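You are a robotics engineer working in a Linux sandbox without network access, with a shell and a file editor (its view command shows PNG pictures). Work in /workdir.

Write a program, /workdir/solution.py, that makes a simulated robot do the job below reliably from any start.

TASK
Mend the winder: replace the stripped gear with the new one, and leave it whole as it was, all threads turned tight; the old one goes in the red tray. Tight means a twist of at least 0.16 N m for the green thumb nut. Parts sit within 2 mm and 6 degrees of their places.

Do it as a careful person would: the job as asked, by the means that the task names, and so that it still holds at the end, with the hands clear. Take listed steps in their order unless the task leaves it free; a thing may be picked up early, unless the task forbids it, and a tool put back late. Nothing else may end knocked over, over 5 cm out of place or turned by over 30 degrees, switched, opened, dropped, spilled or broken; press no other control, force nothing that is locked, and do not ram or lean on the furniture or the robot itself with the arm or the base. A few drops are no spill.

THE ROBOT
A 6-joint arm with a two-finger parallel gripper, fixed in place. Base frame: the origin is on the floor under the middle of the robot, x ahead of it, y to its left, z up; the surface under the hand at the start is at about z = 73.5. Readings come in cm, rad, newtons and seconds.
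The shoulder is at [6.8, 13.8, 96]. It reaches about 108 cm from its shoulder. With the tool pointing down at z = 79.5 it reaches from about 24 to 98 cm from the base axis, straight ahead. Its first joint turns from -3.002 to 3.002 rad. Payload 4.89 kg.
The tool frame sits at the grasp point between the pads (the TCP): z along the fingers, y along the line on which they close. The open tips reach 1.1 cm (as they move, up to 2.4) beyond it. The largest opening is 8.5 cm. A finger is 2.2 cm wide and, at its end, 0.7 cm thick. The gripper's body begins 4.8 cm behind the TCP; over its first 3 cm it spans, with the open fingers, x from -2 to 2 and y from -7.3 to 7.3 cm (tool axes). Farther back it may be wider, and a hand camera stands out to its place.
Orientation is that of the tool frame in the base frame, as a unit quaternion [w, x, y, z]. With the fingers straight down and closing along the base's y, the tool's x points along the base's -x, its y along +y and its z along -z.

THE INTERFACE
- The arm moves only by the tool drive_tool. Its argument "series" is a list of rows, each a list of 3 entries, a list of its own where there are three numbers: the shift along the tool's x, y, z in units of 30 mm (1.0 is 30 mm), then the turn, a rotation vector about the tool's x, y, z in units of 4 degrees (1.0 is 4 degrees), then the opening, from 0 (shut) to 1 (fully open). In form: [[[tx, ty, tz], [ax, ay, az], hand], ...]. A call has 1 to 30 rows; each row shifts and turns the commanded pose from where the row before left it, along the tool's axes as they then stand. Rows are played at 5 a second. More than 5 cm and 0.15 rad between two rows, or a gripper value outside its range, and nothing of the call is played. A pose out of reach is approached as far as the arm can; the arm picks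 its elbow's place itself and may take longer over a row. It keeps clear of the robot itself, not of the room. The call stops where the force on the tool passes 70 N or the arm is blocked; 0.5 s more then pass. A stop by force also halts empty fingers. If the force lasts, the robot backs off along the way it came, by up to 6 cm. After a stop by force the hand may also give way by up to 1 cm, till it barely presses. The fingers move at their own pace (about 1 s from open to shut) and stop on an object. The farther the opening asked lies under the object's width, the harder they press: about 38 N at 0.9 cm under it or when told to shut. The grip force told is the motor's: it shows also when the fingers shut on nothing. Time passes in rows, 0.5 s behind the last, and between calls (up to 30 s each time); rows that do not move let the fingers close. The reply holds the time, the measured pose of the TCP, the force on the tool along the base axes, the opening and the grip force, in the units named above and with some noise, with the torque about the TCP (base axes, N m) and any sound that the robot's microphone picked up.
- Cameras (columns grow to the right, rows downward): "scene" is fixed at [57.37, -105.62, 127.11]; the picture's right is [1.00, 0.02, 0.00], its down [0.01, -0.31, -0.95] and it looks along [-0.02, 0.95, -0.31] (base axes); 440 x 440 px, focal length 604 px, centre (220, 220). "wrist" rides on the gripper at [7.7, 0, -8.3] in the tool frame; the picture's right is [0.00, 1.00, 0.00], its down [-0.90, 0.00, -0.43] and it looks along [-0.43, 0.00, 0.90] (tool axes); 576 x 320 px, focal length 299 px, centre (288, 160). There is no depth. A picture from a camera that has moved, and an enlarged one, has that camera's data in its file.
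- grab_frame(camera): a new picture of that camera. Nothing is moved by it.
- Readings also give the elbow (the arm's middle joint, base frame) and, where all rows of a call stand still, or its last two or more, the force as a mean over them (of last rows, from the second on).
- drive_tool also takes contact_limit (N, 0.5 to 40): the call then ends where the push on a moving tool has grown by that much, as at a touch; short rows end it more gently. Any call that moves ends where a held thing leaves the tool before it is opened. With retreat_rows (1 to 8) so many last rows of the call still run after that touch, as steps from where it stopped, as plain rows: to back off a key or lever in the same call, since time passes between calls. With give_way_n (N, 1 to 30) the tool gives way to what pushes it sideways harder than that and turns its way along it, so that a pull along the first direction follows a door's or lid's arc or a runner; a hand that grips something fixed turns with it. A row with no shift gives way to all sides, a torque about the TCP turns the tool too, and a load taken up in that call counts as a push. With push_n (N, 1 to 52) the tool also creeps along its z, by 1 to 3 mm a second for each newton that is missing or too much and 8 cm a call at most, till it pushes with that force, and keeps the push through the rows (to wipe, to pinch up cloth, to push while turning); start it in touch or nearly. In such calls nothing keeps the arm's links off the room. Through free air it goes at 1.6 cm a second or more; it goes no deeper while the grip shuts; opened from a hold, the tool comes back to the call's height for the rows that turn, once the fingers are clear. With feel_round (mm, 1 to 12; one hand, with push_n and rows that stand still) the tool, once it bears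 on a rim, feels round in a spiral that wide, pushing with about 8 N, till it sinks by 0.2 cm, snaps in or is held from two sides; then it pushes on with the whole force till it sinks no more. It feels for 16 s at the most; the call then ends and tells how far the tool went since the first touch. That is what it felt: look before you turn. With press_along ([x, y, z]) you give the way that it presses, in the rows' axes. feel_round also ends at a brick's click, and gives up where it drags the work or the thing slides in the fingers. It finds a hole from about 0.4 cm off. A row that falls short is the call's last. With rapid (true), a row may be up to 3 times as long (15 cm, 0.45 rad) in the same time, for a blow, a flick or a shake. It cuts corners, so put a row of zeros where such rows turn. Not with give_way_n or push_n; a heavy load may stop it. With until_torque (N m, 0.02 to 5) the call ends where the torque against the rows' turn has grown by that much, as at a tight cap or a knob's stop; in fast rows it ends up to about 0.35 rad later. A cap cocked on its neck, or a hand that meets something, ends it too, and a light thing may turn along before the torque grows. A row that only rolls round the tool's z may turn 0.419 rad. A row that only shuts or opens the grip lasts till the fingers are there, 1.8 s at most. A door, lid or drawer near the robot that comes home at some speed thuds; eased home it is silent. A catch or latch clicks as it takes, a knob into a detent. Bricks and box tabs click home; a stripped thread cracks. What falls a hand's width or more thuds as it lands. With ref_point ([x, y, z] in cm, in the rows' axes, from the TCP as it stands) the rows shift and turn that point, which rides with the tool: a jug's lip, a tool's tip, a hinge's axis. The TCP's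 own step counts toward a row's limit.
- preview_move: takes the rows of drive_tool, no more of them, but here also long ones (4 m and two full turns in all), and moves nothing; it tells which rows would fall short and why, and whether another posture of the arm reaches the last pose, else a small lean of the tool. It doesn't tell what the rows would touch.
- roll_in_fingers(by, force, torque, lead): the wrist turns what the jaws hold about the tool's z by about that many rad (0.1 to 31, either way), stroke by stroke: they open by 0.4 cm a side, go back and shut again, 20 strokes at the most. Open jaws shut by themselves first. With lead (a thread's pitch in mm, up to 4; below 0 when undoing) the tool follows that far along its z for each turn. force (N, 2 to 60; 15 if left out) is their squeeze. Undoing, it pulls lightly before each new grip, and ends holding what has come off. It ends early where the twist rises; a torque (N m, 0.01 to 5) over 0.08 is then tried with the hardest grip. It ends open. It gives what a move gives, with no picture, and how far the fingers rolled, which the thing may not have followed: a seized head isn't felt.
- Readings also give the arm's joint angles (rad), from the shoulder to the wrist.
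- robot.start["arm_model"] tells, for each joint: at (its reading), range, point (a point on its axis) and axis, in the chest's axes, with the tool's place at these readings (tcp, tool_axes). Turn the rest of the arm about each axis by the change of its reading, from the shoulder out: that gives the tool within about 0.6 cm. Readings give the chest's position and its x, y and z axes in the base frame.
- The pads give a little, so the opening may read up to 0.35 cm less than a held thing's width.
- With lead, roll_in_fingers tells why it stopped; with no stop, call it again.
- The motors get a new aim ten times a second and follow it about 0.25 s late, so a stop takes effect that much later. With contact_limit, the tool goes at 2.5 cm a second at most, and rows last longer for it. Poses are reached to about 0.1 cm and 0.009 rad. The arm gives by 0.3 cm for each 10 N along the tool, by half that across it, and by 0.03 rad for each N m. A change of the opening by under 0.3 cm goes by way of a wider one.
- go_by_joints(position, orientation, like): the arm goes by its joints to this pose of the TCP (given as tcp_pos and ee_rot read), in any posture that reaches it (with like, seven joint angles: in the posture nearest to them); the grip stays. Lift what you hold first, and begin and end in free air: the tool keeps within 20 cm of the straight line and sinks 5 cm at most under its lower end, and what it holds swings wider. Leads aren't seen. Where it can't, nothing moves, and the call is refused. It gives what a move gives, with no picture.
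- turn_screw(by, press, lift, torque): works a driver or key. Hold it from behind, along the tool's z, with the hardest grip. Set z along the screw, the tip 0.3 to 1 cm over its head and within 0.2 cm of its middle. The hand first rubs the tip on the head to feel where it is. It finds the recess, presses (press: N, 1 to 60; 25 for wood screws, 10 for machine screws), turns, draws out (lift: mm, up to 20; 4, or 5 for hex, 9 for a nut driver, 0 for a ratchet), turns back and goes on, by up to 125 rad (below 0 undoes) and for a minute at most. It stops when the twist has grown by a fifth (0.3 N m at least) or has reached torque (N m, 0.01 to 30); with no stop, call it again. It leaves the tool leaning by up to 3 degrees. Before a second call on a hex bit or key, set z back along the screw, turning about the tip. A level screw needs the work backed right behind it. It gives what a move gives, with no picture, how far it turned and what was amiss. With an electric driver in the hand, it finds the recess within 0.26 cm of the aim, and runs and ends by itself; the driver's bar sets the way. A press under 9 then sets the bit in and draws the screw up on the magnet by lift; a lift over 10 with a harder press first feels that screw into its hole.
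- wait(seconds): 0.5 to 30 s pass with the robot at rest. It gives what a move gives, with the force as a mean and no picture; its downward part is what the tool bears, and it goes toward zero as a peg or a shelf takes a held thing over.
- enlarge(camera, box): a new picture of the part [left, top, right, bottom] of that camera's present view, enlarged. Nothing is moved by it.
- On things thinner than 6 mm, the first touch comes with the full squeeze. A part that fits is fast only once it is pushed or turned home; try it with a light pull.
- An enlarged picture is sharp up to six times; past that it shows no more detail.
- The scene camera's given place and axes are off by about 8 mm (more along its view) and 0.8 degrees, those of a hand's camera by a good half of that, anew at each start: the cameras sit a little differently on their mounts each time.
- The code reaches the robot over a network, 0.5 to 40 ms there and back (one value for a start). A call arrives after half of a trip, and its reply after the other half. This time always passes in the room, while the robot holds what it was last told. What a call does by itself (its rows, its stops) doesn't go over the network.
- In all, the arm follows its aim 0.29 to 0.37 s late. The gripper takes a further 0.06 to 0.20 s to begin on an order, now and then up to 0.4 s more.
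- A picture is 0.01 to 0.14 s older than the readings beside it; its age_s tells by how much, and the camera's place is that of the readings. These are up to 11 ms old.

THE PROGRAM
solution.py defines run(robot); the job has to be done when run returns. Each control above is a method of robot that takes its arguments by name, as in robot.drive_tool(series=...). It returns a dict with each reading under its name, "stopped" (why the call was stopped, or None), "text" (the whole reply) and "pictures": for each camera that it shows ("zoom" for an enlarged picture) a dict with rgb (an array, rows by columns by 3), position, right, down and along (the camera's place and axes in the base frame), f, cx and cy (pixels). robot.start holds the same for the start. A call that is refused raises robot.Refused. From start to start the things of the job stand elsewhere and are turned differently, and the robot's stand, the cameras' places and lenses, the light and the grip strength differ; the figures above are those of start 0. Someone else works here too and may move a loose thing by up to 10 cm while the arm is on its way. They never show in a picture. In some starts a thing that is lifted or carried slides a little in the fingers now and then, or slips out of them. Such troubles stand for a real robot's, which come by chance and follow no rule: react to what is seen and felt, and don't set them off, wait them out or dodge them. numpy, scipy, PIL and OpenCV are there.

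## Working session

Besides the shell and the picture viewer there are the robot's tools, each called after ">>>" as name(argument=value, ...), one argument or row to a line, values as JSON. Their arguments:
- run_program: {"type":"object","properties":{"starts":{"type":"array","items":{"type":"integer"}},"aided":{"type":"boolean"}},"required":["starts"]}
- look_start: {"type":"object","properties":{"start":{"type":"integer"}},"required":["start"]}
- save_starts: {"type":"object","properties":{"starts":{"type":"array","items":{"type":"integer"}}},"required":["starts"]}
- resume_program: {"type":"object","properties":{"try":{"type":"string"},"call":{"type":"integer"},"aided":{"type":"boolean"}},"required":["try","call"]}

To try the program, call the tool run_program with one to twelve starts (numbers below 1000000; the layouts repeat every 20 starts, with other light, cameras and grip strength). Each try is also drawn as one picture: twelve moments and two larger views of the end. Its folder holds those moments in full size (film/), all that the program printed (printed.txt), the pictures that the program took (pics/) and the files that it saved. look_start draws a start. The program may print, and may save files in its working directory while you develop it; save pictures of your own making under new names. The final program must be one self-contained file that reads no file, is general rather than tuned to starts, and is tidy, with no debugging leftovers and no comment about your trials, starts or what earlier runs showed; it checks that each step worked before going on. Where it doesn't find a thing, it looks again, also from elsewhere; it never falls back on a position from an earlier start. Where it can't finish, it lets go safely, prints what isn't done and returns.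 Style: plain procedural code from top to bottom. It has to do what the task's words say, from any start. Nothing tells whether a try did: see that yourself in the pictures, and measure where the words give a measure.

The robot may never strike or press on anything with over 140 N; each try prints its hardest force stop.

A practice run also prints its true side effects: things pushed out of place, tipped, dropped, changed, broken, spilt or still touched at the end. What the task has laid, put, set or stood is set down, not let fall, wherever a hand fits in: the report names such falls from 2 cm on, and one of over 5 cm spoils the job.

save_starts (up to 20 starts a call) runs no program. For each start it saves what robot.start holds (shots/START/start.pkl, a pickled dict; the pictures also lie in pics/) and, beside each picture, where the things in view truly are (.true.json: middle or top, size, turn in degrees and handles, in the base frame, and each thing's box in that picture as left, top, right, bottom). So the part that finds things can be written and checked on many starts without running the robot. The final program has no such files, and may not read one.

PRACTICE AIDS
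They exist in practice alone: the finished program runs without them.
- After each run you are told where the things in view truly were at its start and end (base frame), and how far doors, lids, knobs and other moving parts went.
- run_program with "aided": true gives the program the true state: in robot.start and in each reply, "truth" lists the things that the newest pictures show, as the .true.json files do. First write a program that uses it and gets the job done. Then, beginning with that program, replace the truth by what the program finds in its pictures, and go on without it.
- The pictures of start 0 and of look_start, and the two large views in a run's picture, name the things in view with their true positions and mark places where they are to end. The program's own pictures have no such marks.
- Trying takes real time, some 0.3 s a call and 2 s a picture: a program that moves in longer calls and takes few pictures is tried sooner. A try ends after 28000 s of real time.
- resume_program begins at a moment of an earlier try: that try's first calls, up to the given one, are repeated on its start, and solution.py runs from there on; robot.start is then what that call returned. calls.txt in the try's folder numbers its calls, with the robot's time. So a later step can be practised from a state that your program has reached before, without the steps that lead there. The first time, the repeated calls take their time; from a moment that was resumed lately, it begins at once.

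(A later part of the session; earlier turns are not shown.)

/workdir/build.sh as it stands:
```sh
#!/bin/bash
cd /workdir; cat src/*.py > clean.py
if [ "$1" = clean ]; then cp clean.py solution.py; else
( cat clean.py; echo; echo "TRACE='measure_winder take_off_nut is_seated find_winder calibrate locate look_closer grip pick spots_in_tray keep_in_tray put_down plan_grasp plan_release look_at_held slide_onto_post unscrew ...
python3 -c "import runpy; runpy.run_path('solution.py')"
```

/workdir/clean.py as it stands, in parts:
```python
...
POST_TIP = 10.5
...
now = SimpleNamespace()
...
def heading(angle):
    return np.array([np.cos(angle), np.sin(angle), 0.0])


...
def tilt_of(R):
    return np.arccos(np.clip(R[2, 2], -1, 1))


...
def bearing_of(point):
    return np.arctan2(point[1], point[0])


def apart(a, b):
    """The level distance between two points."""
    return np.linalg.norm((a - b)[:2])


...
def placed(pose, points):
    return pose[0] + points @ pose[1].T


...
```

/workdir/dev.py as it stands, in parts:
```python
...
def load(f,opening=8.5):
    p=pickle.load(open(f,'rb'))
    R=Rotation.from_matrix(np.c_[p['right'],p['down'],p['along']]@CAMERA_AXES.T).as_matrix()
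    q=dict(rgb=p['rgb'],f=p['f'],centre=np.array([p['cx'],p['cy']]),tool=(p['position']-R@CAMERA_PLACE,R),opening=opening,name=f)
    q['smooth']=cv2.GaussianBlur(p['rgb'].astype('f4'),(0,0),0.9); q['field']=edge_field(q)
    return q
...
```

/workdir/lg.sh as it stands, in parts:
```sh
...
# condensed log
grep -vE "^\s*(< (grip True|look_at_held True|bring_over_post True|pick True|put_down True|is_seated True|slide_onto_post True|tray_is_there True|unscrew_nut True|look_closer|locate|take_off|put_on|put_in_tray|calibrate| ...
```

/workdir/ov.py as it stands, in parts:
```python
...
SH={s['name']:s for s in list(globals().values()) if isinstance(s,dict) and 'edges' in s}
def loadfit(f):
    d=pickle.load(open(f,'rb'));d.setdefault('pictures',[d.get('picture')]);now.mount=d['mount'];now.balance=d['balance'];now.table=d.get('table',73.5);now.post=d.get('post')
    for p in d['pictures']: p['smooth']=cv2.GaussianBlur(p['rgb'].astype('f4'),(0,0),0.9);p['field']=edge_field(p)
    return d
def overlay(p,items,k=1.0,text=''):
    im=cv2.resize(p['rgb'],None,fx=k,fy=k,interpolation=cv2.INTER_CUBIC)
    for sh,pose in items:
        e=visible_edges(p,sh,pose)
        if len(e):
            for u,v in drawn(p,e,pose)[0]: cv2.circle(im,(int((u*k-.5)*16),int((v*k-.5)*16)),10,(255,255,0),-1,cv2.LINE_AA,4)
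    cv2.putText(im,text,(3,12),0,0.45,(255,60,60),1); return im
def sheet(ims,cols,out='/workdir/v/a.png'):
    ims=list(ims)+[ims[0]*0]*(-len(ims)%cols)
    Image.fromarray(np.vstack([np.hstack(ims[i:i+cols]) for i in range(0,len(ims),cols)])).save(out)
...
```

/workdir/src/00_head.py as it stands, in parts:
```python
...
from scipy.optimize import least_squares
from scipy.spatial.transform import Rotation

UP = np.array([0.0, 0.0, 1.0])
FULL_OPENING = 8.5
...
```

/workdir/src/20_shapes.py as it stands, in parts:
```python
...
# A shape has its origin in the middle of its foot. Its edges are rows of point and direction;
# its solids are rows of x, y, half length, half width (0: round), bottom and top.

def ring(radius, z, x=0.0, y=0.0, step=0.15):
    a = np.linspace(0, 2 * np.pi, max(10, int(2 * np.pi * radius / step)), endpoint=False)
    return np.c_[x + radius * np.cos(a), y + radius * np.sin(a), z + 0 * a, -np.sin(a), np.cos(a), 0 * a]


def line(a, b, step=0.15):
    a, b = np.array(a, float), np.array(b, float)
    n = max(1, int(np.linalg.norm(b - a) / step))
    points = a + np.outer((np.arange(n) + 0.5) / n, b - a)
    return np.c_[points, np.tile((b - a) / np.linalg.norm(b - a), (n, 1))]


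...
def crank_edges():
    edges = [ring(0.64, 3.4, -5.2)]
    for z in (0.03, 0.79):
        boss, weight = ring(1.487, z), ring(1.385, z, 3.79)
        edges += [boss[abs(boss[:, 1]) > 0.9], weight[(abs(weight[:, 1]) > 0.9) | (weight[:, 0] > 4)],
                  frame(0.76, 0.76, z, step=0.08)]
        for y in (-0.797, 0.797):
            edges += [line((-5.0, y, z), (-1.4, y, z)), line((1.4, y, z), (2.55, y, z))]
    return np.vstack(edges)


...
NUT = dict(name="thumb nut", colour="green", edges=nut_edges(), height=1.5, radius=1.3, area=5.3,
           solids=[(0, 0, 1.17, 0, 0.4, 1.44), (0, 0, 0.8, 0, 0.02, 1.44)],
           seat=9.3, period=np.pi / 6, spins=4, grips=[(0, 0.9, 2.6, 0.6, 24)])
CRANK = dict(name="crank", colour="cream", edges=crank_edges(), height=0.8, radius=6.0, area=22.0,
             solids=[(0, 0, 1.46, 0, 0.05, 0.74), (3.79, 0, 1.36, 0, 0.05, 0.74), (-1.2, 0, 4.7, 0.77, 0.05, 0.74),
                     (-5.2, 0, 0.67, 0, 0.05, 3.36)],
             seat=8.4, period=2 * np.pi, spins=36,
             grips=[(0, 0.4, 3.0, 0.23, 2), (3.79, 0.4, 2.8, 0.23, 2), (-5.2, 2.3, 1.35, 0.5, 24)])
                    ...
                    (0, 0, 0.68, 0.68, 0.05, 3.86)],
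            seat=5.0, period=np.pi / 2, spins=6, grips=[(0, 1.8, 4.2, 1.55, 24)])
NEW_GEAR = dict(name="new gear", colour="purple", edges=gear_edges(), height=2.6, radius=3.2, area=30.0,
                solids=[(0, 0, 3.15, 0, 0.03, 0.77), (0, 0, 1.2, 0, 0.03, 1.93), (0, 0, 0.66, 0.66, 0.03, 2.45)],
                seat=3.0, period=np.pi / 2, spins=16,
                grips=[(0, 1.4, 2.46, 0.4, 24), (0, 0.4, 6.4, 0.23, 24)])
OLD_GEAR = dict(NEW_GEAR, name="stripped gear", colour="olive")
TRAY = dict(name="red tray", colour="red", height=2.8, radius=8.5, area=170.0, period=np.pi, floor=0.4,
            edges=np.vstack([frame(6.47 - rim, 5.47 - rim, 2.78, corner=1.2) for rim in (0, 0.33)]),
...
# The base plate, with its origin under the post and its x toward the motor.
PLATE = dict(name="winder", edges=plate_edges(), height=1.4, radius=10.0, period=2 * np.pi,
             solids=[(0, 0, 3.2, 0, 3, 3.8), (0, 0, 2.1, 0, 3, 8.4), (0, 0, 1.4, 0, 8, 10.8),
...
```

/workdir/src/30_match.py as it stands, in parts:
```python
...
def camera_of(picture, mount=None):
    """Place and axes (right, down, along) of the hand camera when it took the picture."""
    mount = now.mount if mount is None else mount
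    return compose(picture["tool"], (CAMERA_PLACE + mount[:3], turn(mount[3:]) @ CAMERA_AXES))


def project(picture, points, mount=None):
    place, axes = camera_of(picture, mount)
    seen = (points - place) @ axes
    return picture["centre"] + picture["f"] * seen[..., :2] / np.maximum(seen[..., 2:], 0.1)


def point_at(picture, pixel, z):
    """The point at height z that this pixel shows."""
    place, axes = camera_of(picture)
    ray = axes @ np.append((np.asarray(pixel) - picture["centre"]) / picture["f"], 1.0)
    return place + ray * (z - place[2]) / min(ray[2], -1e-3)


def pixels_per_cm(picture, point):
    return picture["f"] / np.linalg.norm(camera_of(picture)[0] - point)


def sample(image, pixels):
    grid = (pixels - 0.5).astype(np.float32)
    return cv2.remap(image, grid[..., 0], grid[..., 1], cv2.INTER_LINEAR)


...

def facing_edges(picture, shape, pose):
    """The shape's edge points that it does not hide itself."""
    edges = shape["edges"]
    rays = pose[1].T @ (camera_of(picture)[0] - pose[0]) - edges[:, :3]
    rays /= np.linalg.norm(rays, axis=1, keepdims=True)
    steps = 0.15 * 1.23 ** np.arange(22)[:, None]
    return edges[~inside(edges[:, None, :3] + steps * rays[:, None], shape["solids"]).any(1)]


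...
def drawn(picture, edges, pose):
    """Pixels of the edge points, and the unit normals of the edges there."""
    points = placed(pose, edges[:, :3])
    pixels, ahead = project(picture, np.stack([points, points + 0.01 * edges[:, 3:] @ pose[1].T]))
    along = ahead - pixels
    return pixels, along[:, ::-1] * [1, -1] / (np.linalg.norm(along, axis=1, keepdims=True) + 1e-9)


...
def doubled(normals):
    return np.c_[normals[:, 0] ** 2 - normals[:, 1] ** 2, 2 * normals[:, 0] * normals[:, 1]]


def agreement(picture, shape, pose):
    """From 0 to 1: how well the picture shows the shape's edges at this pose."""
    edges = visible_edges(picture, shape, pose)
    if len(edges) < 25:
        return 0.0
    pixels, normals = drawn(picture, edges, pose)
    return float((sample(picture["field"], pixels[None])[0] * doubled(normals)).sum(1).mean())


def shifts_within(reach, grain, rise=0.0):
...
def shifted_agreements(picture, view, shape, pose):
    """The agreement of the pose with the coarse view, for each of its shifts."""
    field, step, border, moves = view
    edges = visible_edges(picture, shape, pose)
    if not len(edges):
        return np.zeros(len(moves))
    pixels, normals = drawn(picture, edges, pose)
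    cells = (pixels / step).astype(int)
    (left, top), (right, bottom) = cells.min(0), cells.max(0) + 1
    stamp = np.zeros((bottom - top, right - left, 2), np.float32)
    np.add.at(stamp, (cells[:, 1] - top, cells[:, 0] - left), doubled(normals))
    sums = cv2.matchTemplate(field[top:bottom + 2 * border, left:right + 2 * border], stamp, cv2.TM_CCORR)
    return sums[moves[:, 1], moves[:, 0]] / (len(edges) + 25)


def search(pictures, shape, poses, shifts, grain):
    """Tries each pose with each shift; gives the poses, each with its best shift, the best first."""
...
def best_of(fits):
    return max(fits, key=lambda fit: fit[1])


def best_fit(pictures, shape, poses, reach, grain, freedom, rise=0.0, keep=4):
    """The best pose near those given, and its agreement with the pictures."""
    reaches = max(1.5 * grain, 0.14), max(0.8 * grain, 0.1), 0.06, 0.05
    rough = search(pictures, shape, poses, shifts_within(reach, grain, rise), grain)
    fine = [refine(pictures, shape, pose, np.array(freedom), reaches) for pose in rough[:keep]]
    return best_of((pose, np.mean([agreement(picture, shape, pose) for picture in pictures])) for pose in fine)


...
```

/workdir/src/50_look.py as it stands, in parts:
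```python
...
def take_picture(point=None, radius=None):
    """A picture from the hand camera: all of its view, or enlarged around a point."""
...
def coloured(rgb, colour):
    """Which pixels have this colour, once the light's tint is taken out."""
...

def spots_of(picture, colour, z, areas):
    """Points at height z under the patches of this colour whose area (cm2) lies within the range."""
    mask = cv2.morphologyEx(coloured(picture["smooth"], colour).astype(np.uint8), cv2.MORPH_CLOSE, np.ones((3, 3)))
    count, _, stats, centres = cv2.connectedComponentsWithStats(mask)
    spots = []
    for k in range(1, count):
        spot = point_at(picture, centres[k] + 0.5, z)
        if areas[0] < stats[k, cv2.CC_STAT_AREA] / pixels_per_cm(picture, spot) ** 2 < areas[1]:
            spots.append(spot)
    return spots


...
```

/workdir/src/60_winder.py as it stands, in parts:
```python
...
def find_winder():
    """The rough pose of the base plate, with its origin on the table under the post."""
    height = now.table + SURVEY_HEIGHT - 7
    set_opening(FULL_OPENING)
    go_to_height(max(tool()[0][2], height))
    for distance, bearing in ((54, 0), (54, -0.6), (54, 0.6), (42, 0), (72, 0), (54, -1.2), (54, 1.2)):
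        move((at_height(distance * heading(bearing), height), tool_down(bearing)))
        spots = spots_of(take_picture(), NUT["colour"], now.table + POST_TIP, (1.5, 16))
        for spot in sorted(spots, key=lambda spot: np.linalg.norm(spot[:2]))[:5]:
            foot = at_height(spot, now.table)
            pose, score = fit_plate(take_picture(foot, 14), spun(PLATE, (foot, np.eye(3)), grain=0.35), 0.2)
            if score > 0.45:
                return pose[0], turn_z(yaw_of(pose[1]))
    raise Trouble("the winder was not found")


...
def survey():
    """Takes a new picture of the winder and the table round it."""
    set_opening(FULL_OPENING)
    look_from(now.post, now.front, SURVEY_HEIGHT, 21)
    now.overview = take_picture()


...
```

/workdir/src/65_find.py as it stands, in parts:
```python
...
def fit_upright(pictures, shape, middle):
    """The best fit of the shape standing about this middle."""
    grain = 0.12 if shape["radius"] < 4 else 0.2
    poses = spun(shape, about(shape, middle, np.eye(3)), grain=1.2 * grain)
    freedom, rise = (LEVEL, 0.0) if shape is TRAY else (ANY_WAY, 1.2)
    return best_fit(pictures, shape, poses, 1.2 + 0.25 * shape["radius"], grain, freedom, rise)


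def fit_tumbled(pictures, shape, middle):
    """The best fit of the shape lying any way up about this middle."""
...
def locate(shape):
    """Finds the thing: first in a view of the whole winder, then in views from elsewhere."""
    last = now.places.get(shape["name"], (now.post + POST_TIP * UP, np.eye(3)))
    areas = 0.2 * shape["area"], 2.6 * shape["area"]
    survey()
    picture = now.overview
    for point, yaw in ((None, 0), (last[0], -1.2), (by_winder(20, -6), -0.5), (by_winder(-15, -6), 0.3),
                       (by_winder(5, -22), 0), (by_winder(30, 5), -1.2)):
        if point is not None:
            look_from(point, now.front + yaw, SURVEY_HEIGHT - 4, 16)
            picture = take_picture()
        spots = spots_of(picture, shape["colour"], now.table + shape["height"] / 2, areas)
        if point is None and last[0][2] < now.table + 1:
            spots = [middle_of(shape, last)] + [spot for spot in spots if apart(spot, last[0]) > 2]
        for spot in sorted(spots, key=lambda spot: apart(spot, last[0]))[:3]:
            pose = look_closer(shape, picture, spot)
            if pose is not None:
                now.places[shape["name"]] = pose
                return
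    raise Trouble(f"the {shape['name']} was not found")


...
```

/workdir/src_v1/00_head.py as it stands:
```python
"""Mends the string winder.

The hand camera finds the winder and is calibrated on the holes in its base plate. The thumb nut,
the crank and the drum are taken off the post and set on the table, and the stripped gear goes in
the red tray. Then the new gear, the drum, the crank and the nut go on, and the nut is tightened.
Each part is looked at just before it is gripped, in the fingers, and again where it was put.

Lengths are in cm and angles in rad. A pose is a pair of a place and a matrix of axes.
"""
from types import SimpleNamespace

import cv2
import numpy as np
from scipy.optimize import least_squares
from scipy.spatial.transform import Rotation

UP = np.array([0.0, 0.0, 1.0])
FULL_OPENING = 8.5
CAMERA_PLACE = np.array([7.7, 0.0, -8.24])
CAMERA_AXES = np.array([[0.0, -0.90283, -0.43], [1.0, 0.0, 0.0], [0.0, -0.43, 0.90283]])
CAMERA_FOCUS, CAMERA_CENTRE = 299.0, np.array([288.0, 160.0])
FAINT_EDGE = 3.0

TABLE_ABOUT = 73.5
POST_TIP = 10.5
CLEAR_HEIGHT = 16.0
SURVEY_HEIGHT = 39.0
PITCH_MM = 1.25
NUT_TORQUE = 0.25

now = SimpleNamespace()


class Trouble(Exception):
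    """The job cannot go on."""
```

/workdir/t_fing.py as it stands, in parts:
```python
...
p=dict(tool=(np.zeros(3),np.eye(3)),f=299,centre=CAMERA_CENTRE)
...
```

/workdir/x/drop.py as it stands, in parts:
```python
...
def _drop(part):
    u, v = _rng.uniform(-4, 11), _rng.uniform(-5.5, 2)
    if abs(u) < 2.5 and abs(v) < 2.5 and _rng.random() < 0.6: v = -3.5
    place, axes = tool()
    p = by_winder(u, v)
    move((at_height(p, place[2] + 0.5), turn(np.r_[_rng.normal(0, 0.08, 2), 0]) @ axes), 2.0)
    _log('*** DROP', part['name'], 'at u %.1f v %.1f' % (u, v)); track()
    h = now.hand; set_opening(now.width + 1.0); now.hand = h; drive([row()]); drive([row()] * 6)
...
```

View /workdir/v/a.png

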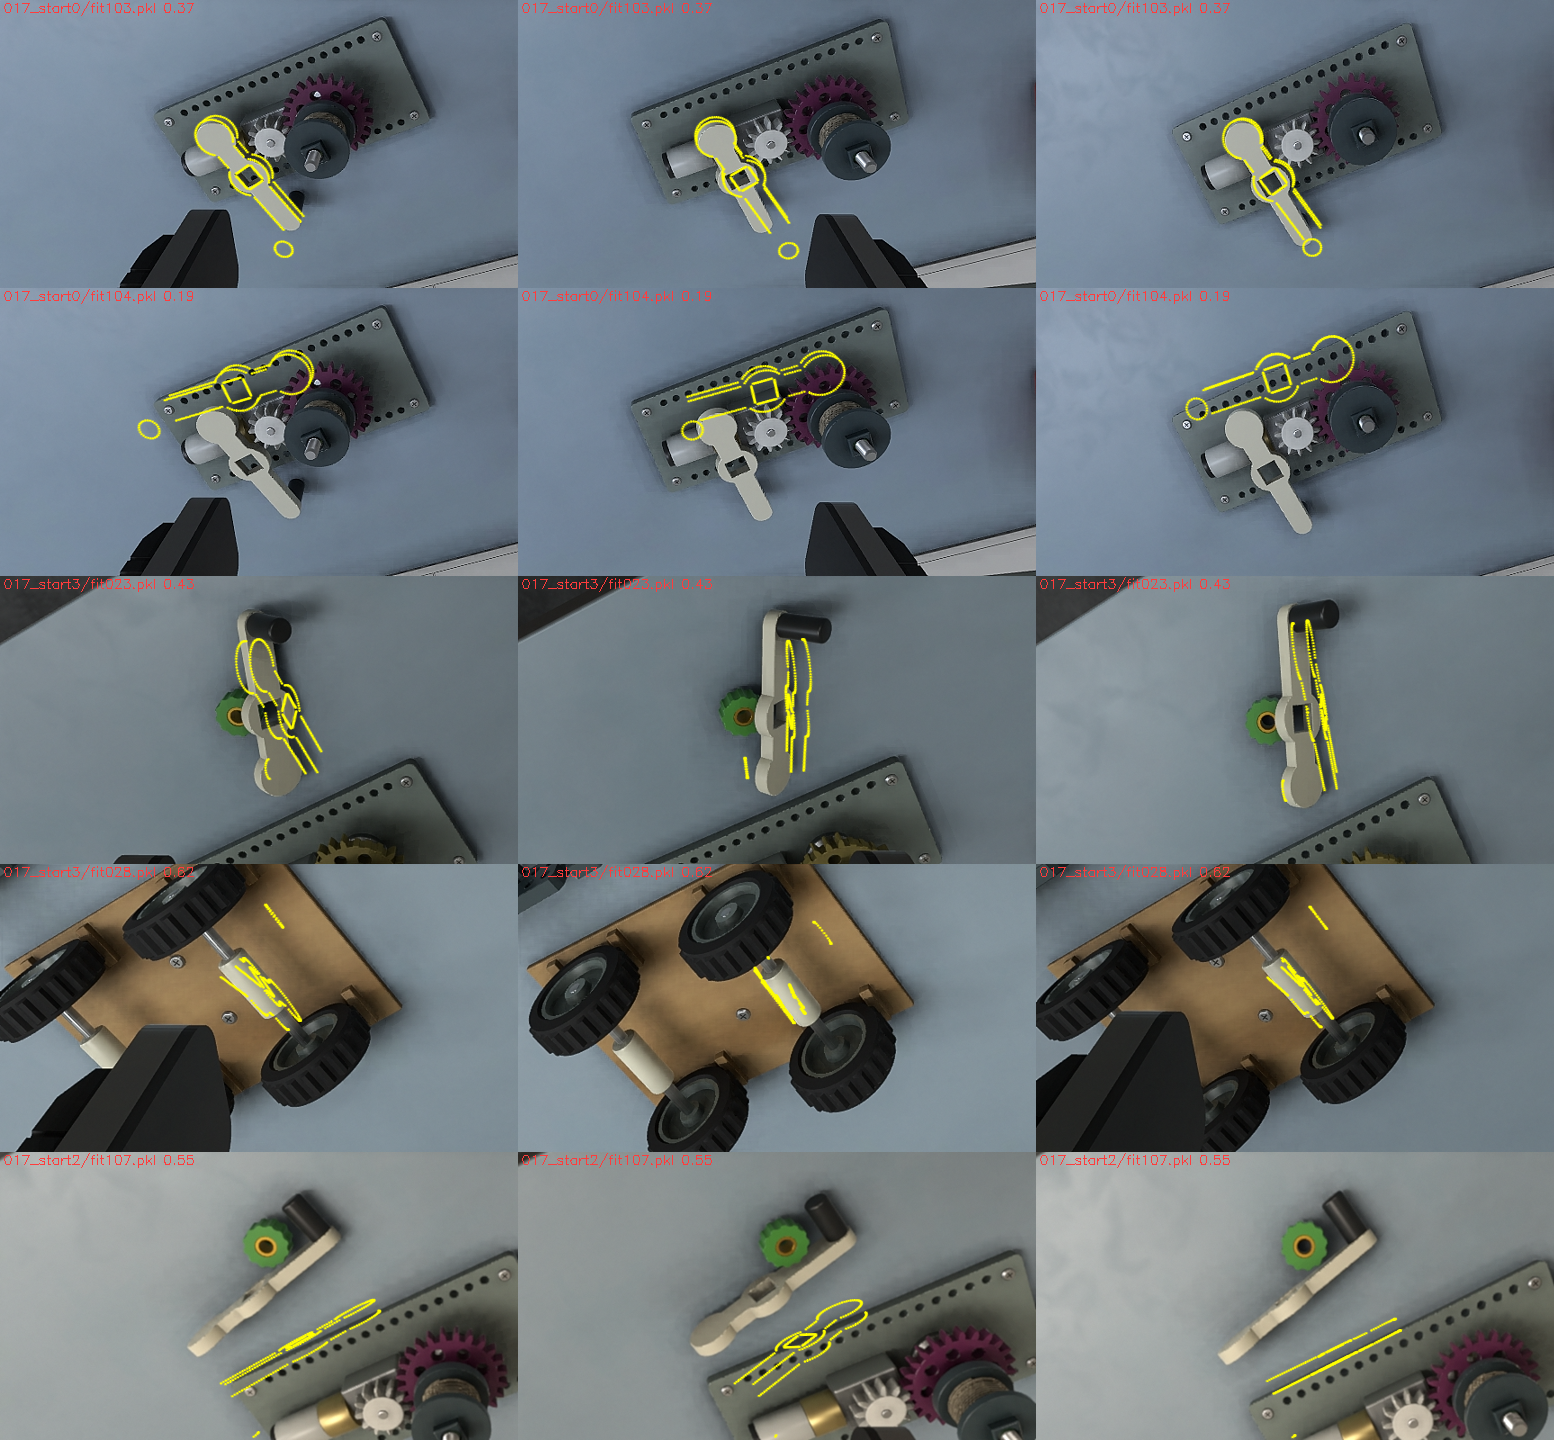

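```bash
cd /workdir && python3 - <<'E'
def sub(f,a,b):
    s=open(f).read(); assert s.count(a)==1,(f,a,s.count(a)); open(f,'w').write(s.replace(a,b))
M='src/30_match.py'; S='src/20_shapes.py'
sub(M,'''def facing_edges(picture, shape, pose):
    """The shape's edge points that it does not hide itself."""
    edges = shape["edges"]
    rays = pose[1].T @ (camera_of(picture)[0] - pose[0]) - edges[:, :3]
''','''def outlines(shape, eye):
    """The lines at which the shape's round sides turn away from the eye."""
    lines = []
    for x, radius, bottom, top in shape["sides"]:
        centre = np.array([x, 0.0, 0.0])
        if apart(eye, centre) > 2 * radius:
            angles = bearing_of(eye - centre) + np.arccos(radius / apart(eye, centre)) * np.array([-1, 1])
            lines += [line(centre + radius * heading(a) + bottom * UP, centre + radius * heading(a) + top * UP, 0.1)
                      for a in angles]
    return lines


def facing_edges(picture, shape, pose):
    """The points of the shape's edges and outlines that it does not hide itself."""
    eye = pose[1].T @ (camera_of(picture)[0] - pose[0])
    edges = np.vstack([shape["edges"]] + outlines(shape, eye))
    rays = eye - edges[:, :3]
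''')
sub(M,'''    pixels, normals = drawn(picture, edges, pose)
    return float((sample(picture["field"], pixels[None])[0] * doubled(normals)).sum(1).mean())
''','''    pixels, normals = drawn(picture, edges, pose)
    distinct = np.unique(pixels // (0.12 * pixels_per_cm(picture, pose[0])), axis=0, return_index=True)[1]
    return float((sample(picture["field"], pixels[None])[0] * doubled(normals)).sum(1)[distinct].mean())
''')
sub(M,'''    np.add.at(stamp, (cells[:, 1] - top, cells[:, 0] - left), doubled(normals))
''','''    stamp[cells[:, 1] - top, cells[:, 0] - left] = doubled(normals)
''')
sub(M,'/ (len(edges) + 25)','/ np.sqrt((stamp ** 2).sum() + 10)')
sub(M,'''    return best_of((pose, np.mean([agreement(picture, shape, pose) for picture in pictures])) for pose in fine)
''','''    return best_of((pose, gmean([max(agreement(picture, shape, pose), 0.01) for picture in pictures])) for pose in fine)
''')
sub('src/00_head.py','from scipy.spatial.transform import Rotation\n','from scipy.spatial.transform import Rotation\nfrom scipy.stats import gmean\n')
sub(S,'''def line(a, b, step=0.15):
    a, b = np.array(a, float), np.array(b, float)
    n = max(1, int(np.linalg.norm(b - a) / step))
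    points = a + np.outer((np.arange(n) + 0.5) / n, b - a)
    return np.c_[points, np.tile((b - a) / np.linalg.norm(b - a), (n, 1))]
''','''def line(a, b, step=0.15):
    length = np.linalg.norm(np.subtract(b, a))
    along, n = np.subtract(b, a) / length, max(1, int(length / step))
    return np.append(a, along) + np.outer((np.arange(n) + 0.5) * length / n, np.append(along, [0, 0, 0]))
''')
sub(S,'''its solids are rows of x, y, half length, half width (0: round), bottom and top.''','''its solids are rows of x, y, half length, half width (0: round), bottom and top; its round sides
# are rows of x, radius, bottom and top.''')
sub(S,'edges = [ring(0.64, 3.4, -5.2)]','edges = [ring(0.64, 3.4, -5.2, step=0.1), ring(0.68, 0.8, -5.2, step=0.1)]')
sub(S,'''           seat=9.3,''','''           sides=[(0, 1.28, 0.36, 1.5), (0, 0.83, 0, 0.36)],
           seat=9.3,''')
sub(S,'''             seat=8.4,''','''             sides=[(-5.2, 0.69, 0.8, 3.3), (0, 1.49, 0, 0.8), (3.79, 1.39, 0, 0.8)],
             seat=8.4,''')
sub(S,'''            seat=5.0,''','''            sides=[(0, 2.09, 0.03, 0.76), (0, 2.09, 2.88, 3.35), (0, 1.6, 0.76, 2.88)],
            seat=5.0,''')
sub(S,'''                seat=3.0,''','''                sides=[(0, 1.245, 0.8, 1.98)],
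                seat=3.0,''')
sub(S,'period=np.pi, floor=0.4,','period=np.pi, floor=0.4, sides=[],')
sub(S,'height=1.4, radius=10.0, period=2 * np.pi,','height=1.4, radius=10.0, period=2 * np.pi, sides=[],')
E
./build.sh; cat > t_case.py <<'E'
exec(open('/workdir/ov.py').read().split("if __name__")[0])
import time
cv2.setNumThreads(1)
C=list(pickle.load(open('cases.pkl','rb')).values())
def centre(sh,pose): return placed(pose,np.array([-0.41,0,1.7]) if sh is CRANK else UP*sh['height']/2)
def one(i):
    c=C[i];d=loadfit(c['f']);sh=SH[d['name']];tr=c['truth'];t=time.time()
    m=min(c['middles'],key=lambda m:np.linalg.norm(m-tr['centre']))
    up=fit_upright(d['pictures'],sh,m);r=fit_tumbled(d['pictures'],sh,m)
    print(i,sh['name'],'d%.1f'%np.linalg.norm(m-tr['centre']),'upright %.2f tumbled %.2f'%(up[1],r[1]),np.array([agreement(p,sh,r[0]) for p in d['pictures']]).round(2),'err %.2f tilt %.0f/%d %.0fs'%(np.linalg.norm(centre(sh,r[0])-tr['centre']),np.degrees(tilt_of(r[0][1])),tr['tilt'],time.time()-t),flush=True)
    return [overlay(p,[(sh,r[0])],0.6,'%d %.2f'%(i,r[1])) for p in d['pictures']]
if __name__=='__main__':
    import multiprocessing as mp
    with mp.get_context('fork').Pool(2) as P: ims=sum(P.map(one,[int(a) for a in sys.argv[1:]],1),[])
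    sheet(ims,6)
E
python3 t_case.py 18 29 58 71 73 66 0 25 55 54 53 11
```

```text
29 crank d1.5 upright 0.27 tumbled 0.79 [0.78 0.79 0.81] err 0.07 tilt 90/90 57s
18 crank d1.2 upright 0.44 tumbled 0.94 [0.91 0.94 0.96] err 0.15 tilt 175/175 65s
58 crank d1.4 upright 0.28 tumbled 0.73 [0.71 0.65 0.83] err 0.44 tilt 99/90 67s
71 crank d1.5 upright 0.38 tumbled 0.88 [0.88 0.86 0.9 ] err 0.08 tilt 46/45 69s
73 crank d57.5 upright 0.18 tumbled 0.33 [0.36 0.23 0.42] err 54.59 tilt 120/45 88s
66 crank d39.0 upright 0.17 tumbled 0.22 [0.16 0.25 0.26] err 35.85 tilt 125/90 94s
0 thumb nut d0.3 upright 0.21 tumbled 0.61 [0.61 0.59 0.65] err 0.06 tilt 89/90 19s
25 thumb nut d0.4 upright 0.21 tumbled 0.70 [0.69 0.72 0.71] err 0.04 tilt 89/90 17s
55 drum d1.4 upright 0.17 tumbled 0.58 [0.66 0.68 0.45] err 0.16 tilt 90/90 28s
54 drum d2.8 upright 0.09 tumbled 0.46 [0.5  0.49 0.39] err 0.55 tilt 91/90 28s
53 drum d8.5 upright 0.10 tumbled 0.21 [0.29 0.12 0.25] err 8.97 tilt 104/90 30s
11 stripped gear d0.8 upright 0.10 tumbled 0.80 [0.79 0.81 0.8 ] err 0.11 tilt 145/145 36s
```

View /workdir/v/a.png

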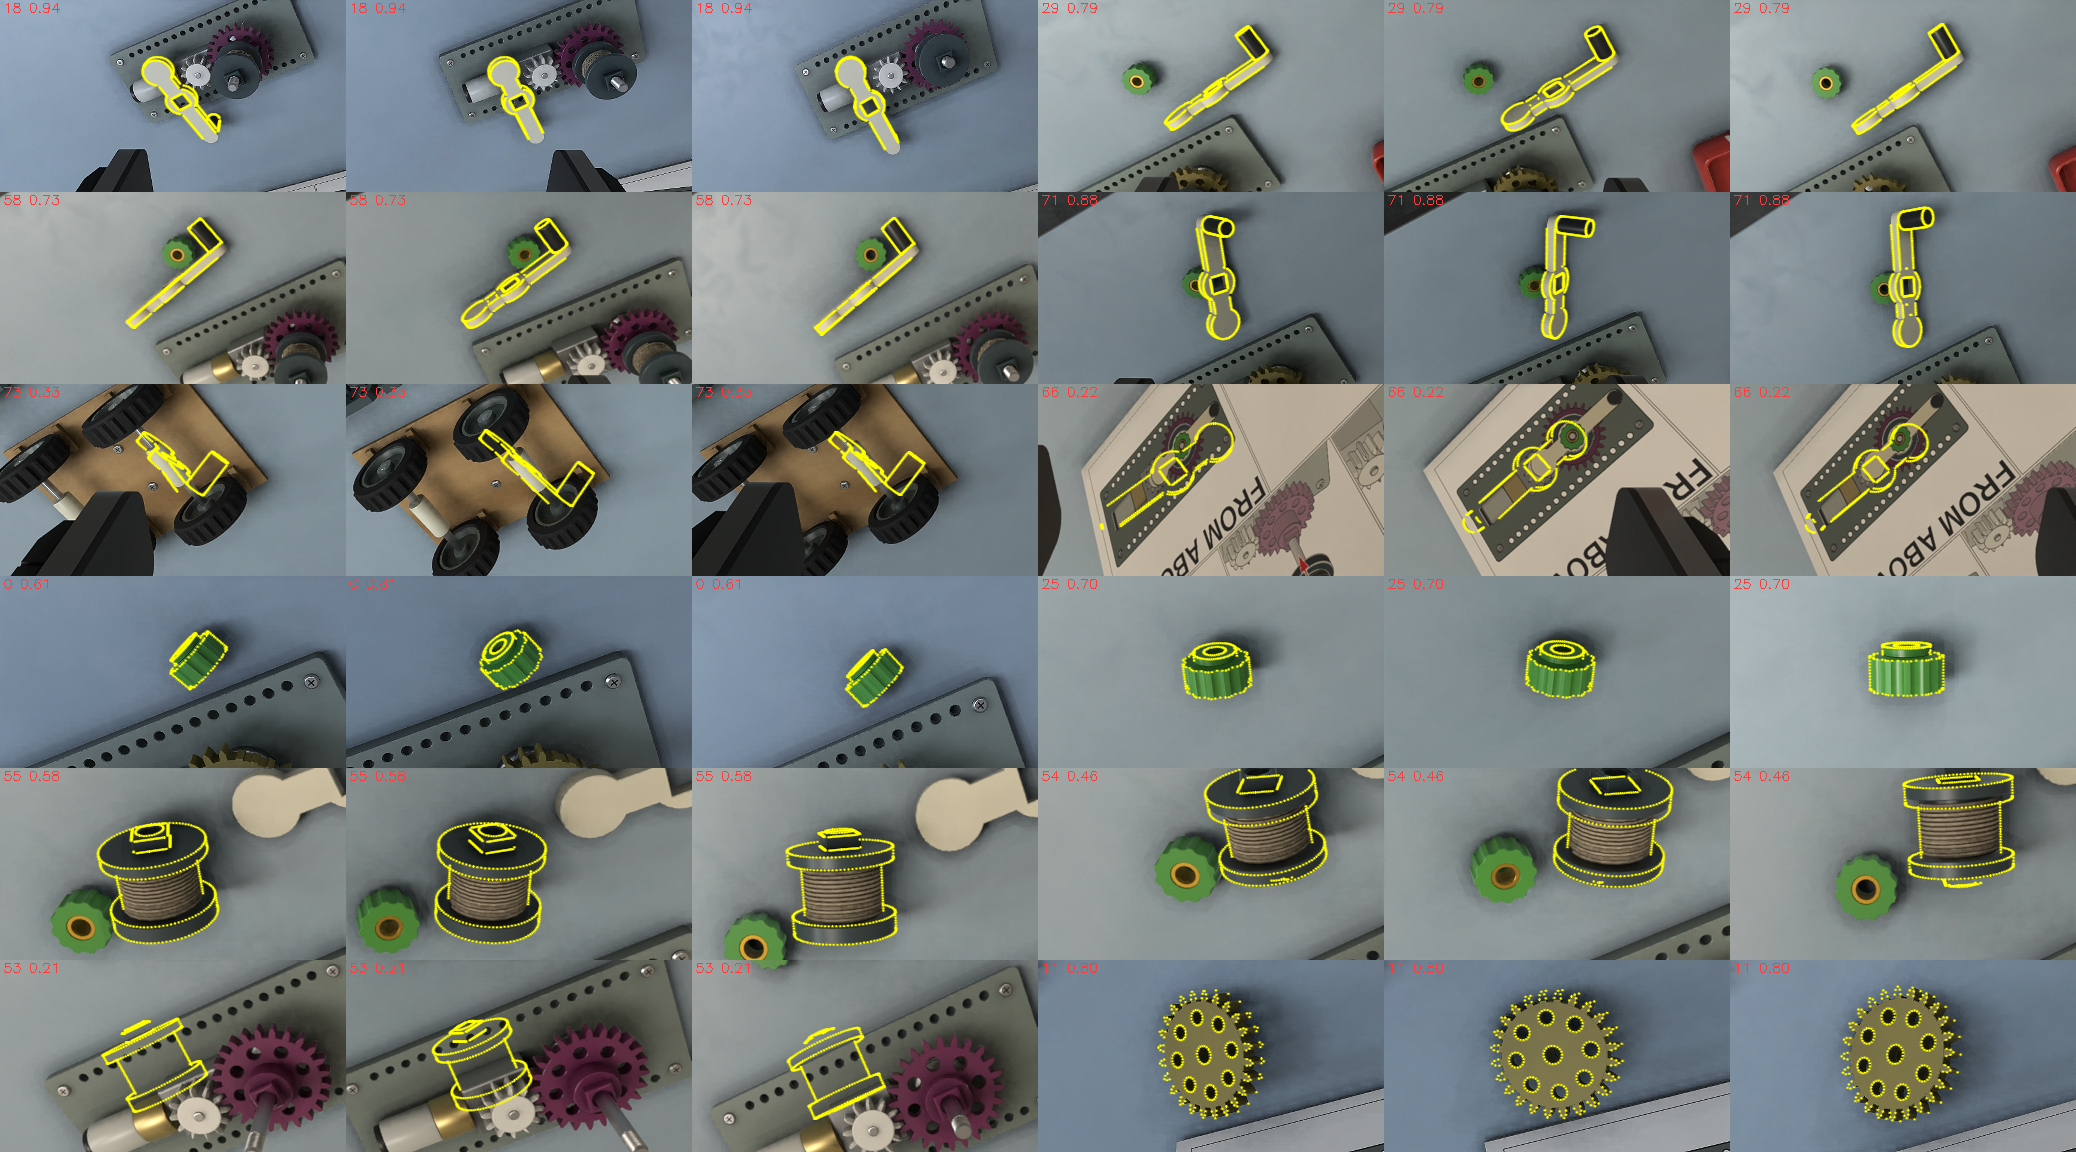

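```bash
cd /workdir && python3 - <<'E'
def sub(f,a,b):
    s=open(f).read(); assert s.count(a)==1,(f,a,s.count(a)); open(f,'w').write(s.replace(a,b))
sub('src/30_match.py','''    ray = axes @ np.append((np.asarray(pixel) - picture["centre"]) / picture["f"], 1.0)
    return place + ray * (z - place[2]) / min(ray[2], -1e-3)
''','''    ray = (pixel - picture["centre"]) / picture["f"] @ axes[:, :2].T + axes[:, 2]
    return place + ray * (z - place[2]) / np.minimum(ray[..., 2:], -1e-3)
''')
sub('src/50_look.py','''def spots_of(picture, colour, z, areas):
    """Points at height z under the patches of this colour whose area (cm2) lies within the range."""
    mask = cv2.morphologyEx(coloured(picture["smooth"], colour).astype(np.uint8), cv2.MORPH_CLOSE, np.ones((3, 3)))
    count, _, stats, centres = cv2.connectedComponentsWithStats(mask)
    spots = []
    for k in range(1, count):
        spot = point_at(picture, centres[k] + 0.5, z)
        if areas[0] < stats[k, cv2.CC_STAT_AREA] / pixels_per_cm(picture, spot) ** 2 < areas[1]:
            spots.append(spot)
    return spots
''','''def changed(picture, earlier):
    """Which pixels differ from an earlier picture that was taken from the same place."""
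    pixels = np.dstack(np.indices(picture["rgb"].shape[:2])[::-1]) + 0.5
    before = sample(earlier["smooth"], project(earlier, point_at(picture, pixels, now.table)))
    ratio = np.log((picture["smooth"] + 12) / (before + 12))
    mask = abs(ratio - np.median(ratio, axis=(0, 1))).max(2) > 0.2
    return cv2.morphologyEx(mask.astype(np.uint8), cv2.MORPH_OPEN, np.ones((3, 3)))


def spots_of(picture, mask, shape, z):
    """Points at height z under those patches of the mask that are about as large as the shape."""
    mask = cv2.morphologyEx(mask.astype(np.uint8), cv2.MORPH_CLOSE, np.ones((3, 3)))
    count, _, stats, centres = cv2.connectedComponentsWithStats(mask)
    spots = []
    for k in range(1, count):
        spot = point_at(picture, centres[k] + 0.5, z)
        if 0.2 < stats[k, cv2.CC_STAT_AREA] / pixels_per_cm(picture, spot) ** 2 / shape["area"] < 3.0:
            spots.append(spot)
    return spots
''')
sub('src/60_winder.py','''        spots = spots_of(take_picture(), NUT["colour"], now.table + POST_TIP, (1.5, 16))
''','''        picture = take_picture()
        spots = spots_of(picture, coloured(picture["smooth"], NUT["colour"]), NUT, now.table + POST_TIP)
''')
E
./build.sh; cat > t_chg.py <<'E'
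exec(open('/workdir/ov.py').read().split("if __name__")[0])
import re
ims=[]
def st(run,call):
    d=pickle.load(open('%s/state%03d.pkl'%(run,call),'rb'));p=d['overview'];p['smooth']=cv2.GaussianBlur(p['rgb'].astype('f4'),(0,0),0.9);now.__dict__.update(d);return p
for run in sys.argv[1:]:
    L=open(run+'/log.txt').read().split('\n')
    for i,l in enumerate(L):
        if '*** DROP' not in l: continue
        name=l.split('DROP ')[1].split(' at ')[0]
        j=next(j for j in range(i,len(L)) if '> locate' in L[j]); k=next(k for k in range(j,len(L)) if '> pick' in L[k] or '> give' in L[k] or (k>j and '> locate' in L[k]))
        tr=next(re.search(r'TRUE (\[.*?\])',x).group(1) for x in L[j:] if 'TRUE' in x)
        a=st(run,int(L[j].split('call=')[1]));b=st(run,int(L[k].split('call=')[1]));sh=SH[name];tr=np.array(eval(tr))
        m=changed(b,a);on=point_at(b,project(b,tr),now.table+sh['height']/2)
        print(run[9:],name,'changed',[round(apart(s,on),1) for s in spots_of(b,m,sh,now.table+sh['height']/2)],'colour',sorted(round(apart(s,on),1) for s in spots_of(b,coloured(b['smooth'],sh['colour']),sh,now.table+sh['height']/2))[:4])
        im=b['rgb'].copy();im[(cv2.dilate(m,np.ones((3,3)))-m)>0]=(255,255,0);ims.append(im)
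sheet(ims,3)
E
python3 t_chg.py runs/017_start? | sed 's/np.float64//g'
```

```text
start0 thumb nut changed [(0.4), (11.7), (51.1), (67.1), (67.4), (55.6)] colour [(0.1), (34.3), (43.2), (43.8)]
start0 drum changed [(0.9), (21.9), (53.4), (34.0), (43.3), (54.3), (60.3), (57.7), (65.0), (52.6), (81.5), (69.9)] colour [(1.1), (7.9), (14.5), (16.4)]
start0 stripped gear changed [(17.1), (0.5), (39.1)] colour [(0.5), (36.7), (42.8)]
start0 new gear changed [(10.4), (1.3), (31.0), (55.3), (50.4)] colour [(0.9)]
start0 crank changed [(15.1), (0.6), (49.7), (61.4), (75.8), (57.4)] colour [(0.6), (3.2), (24.1), (45.2)]
start1 thumb nut changed [(38.8), (0.2), (19.1), (52.3), (61.4), (23.5), (40.1), (52.6), (58.3), (42.8), (48.4), (64.4), (49.9), (64.5), (63.5), (53.4)] colour [(0.1), (35.1), (36.0), (41.4)]
start1 crank changed [(1.3), (14.6), (69.7), (47.4), (55.3), (50.7)] colour [(1.5), (62.3), (80.4)]
start2 thumb nut changed [(41.3), (0.3), (12.0), (29.9), (56.0), (53.5), (62.0)] colour [(0.1), (37.3), (43.8), (44.6)]
start2 stripped gear changed [(0.6), (10.1), (29.4)] colour [(0.3), (53.8)]
start2 new gear changed [(0.6), (9.2), (51.6), (51.7), (49.9), (45.8)] colour [(0.4)]
start2 drum changed [(0.4), (17.0), (49.2), (43.0), (48.8), (47.9)] colour [(1.2), (2.8), (9.3), (26.9)]
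start2 crank changed [(33.4), (38.0), (16.8), (1.8), (67.8), (60.4)] colour [(1.3), (39.7)]
start3 crank changed [(1.4), (15.8), (43.3), (35.7), (76.9), (63.5)] colour [(1.2), (40.3), (58.5)]
```

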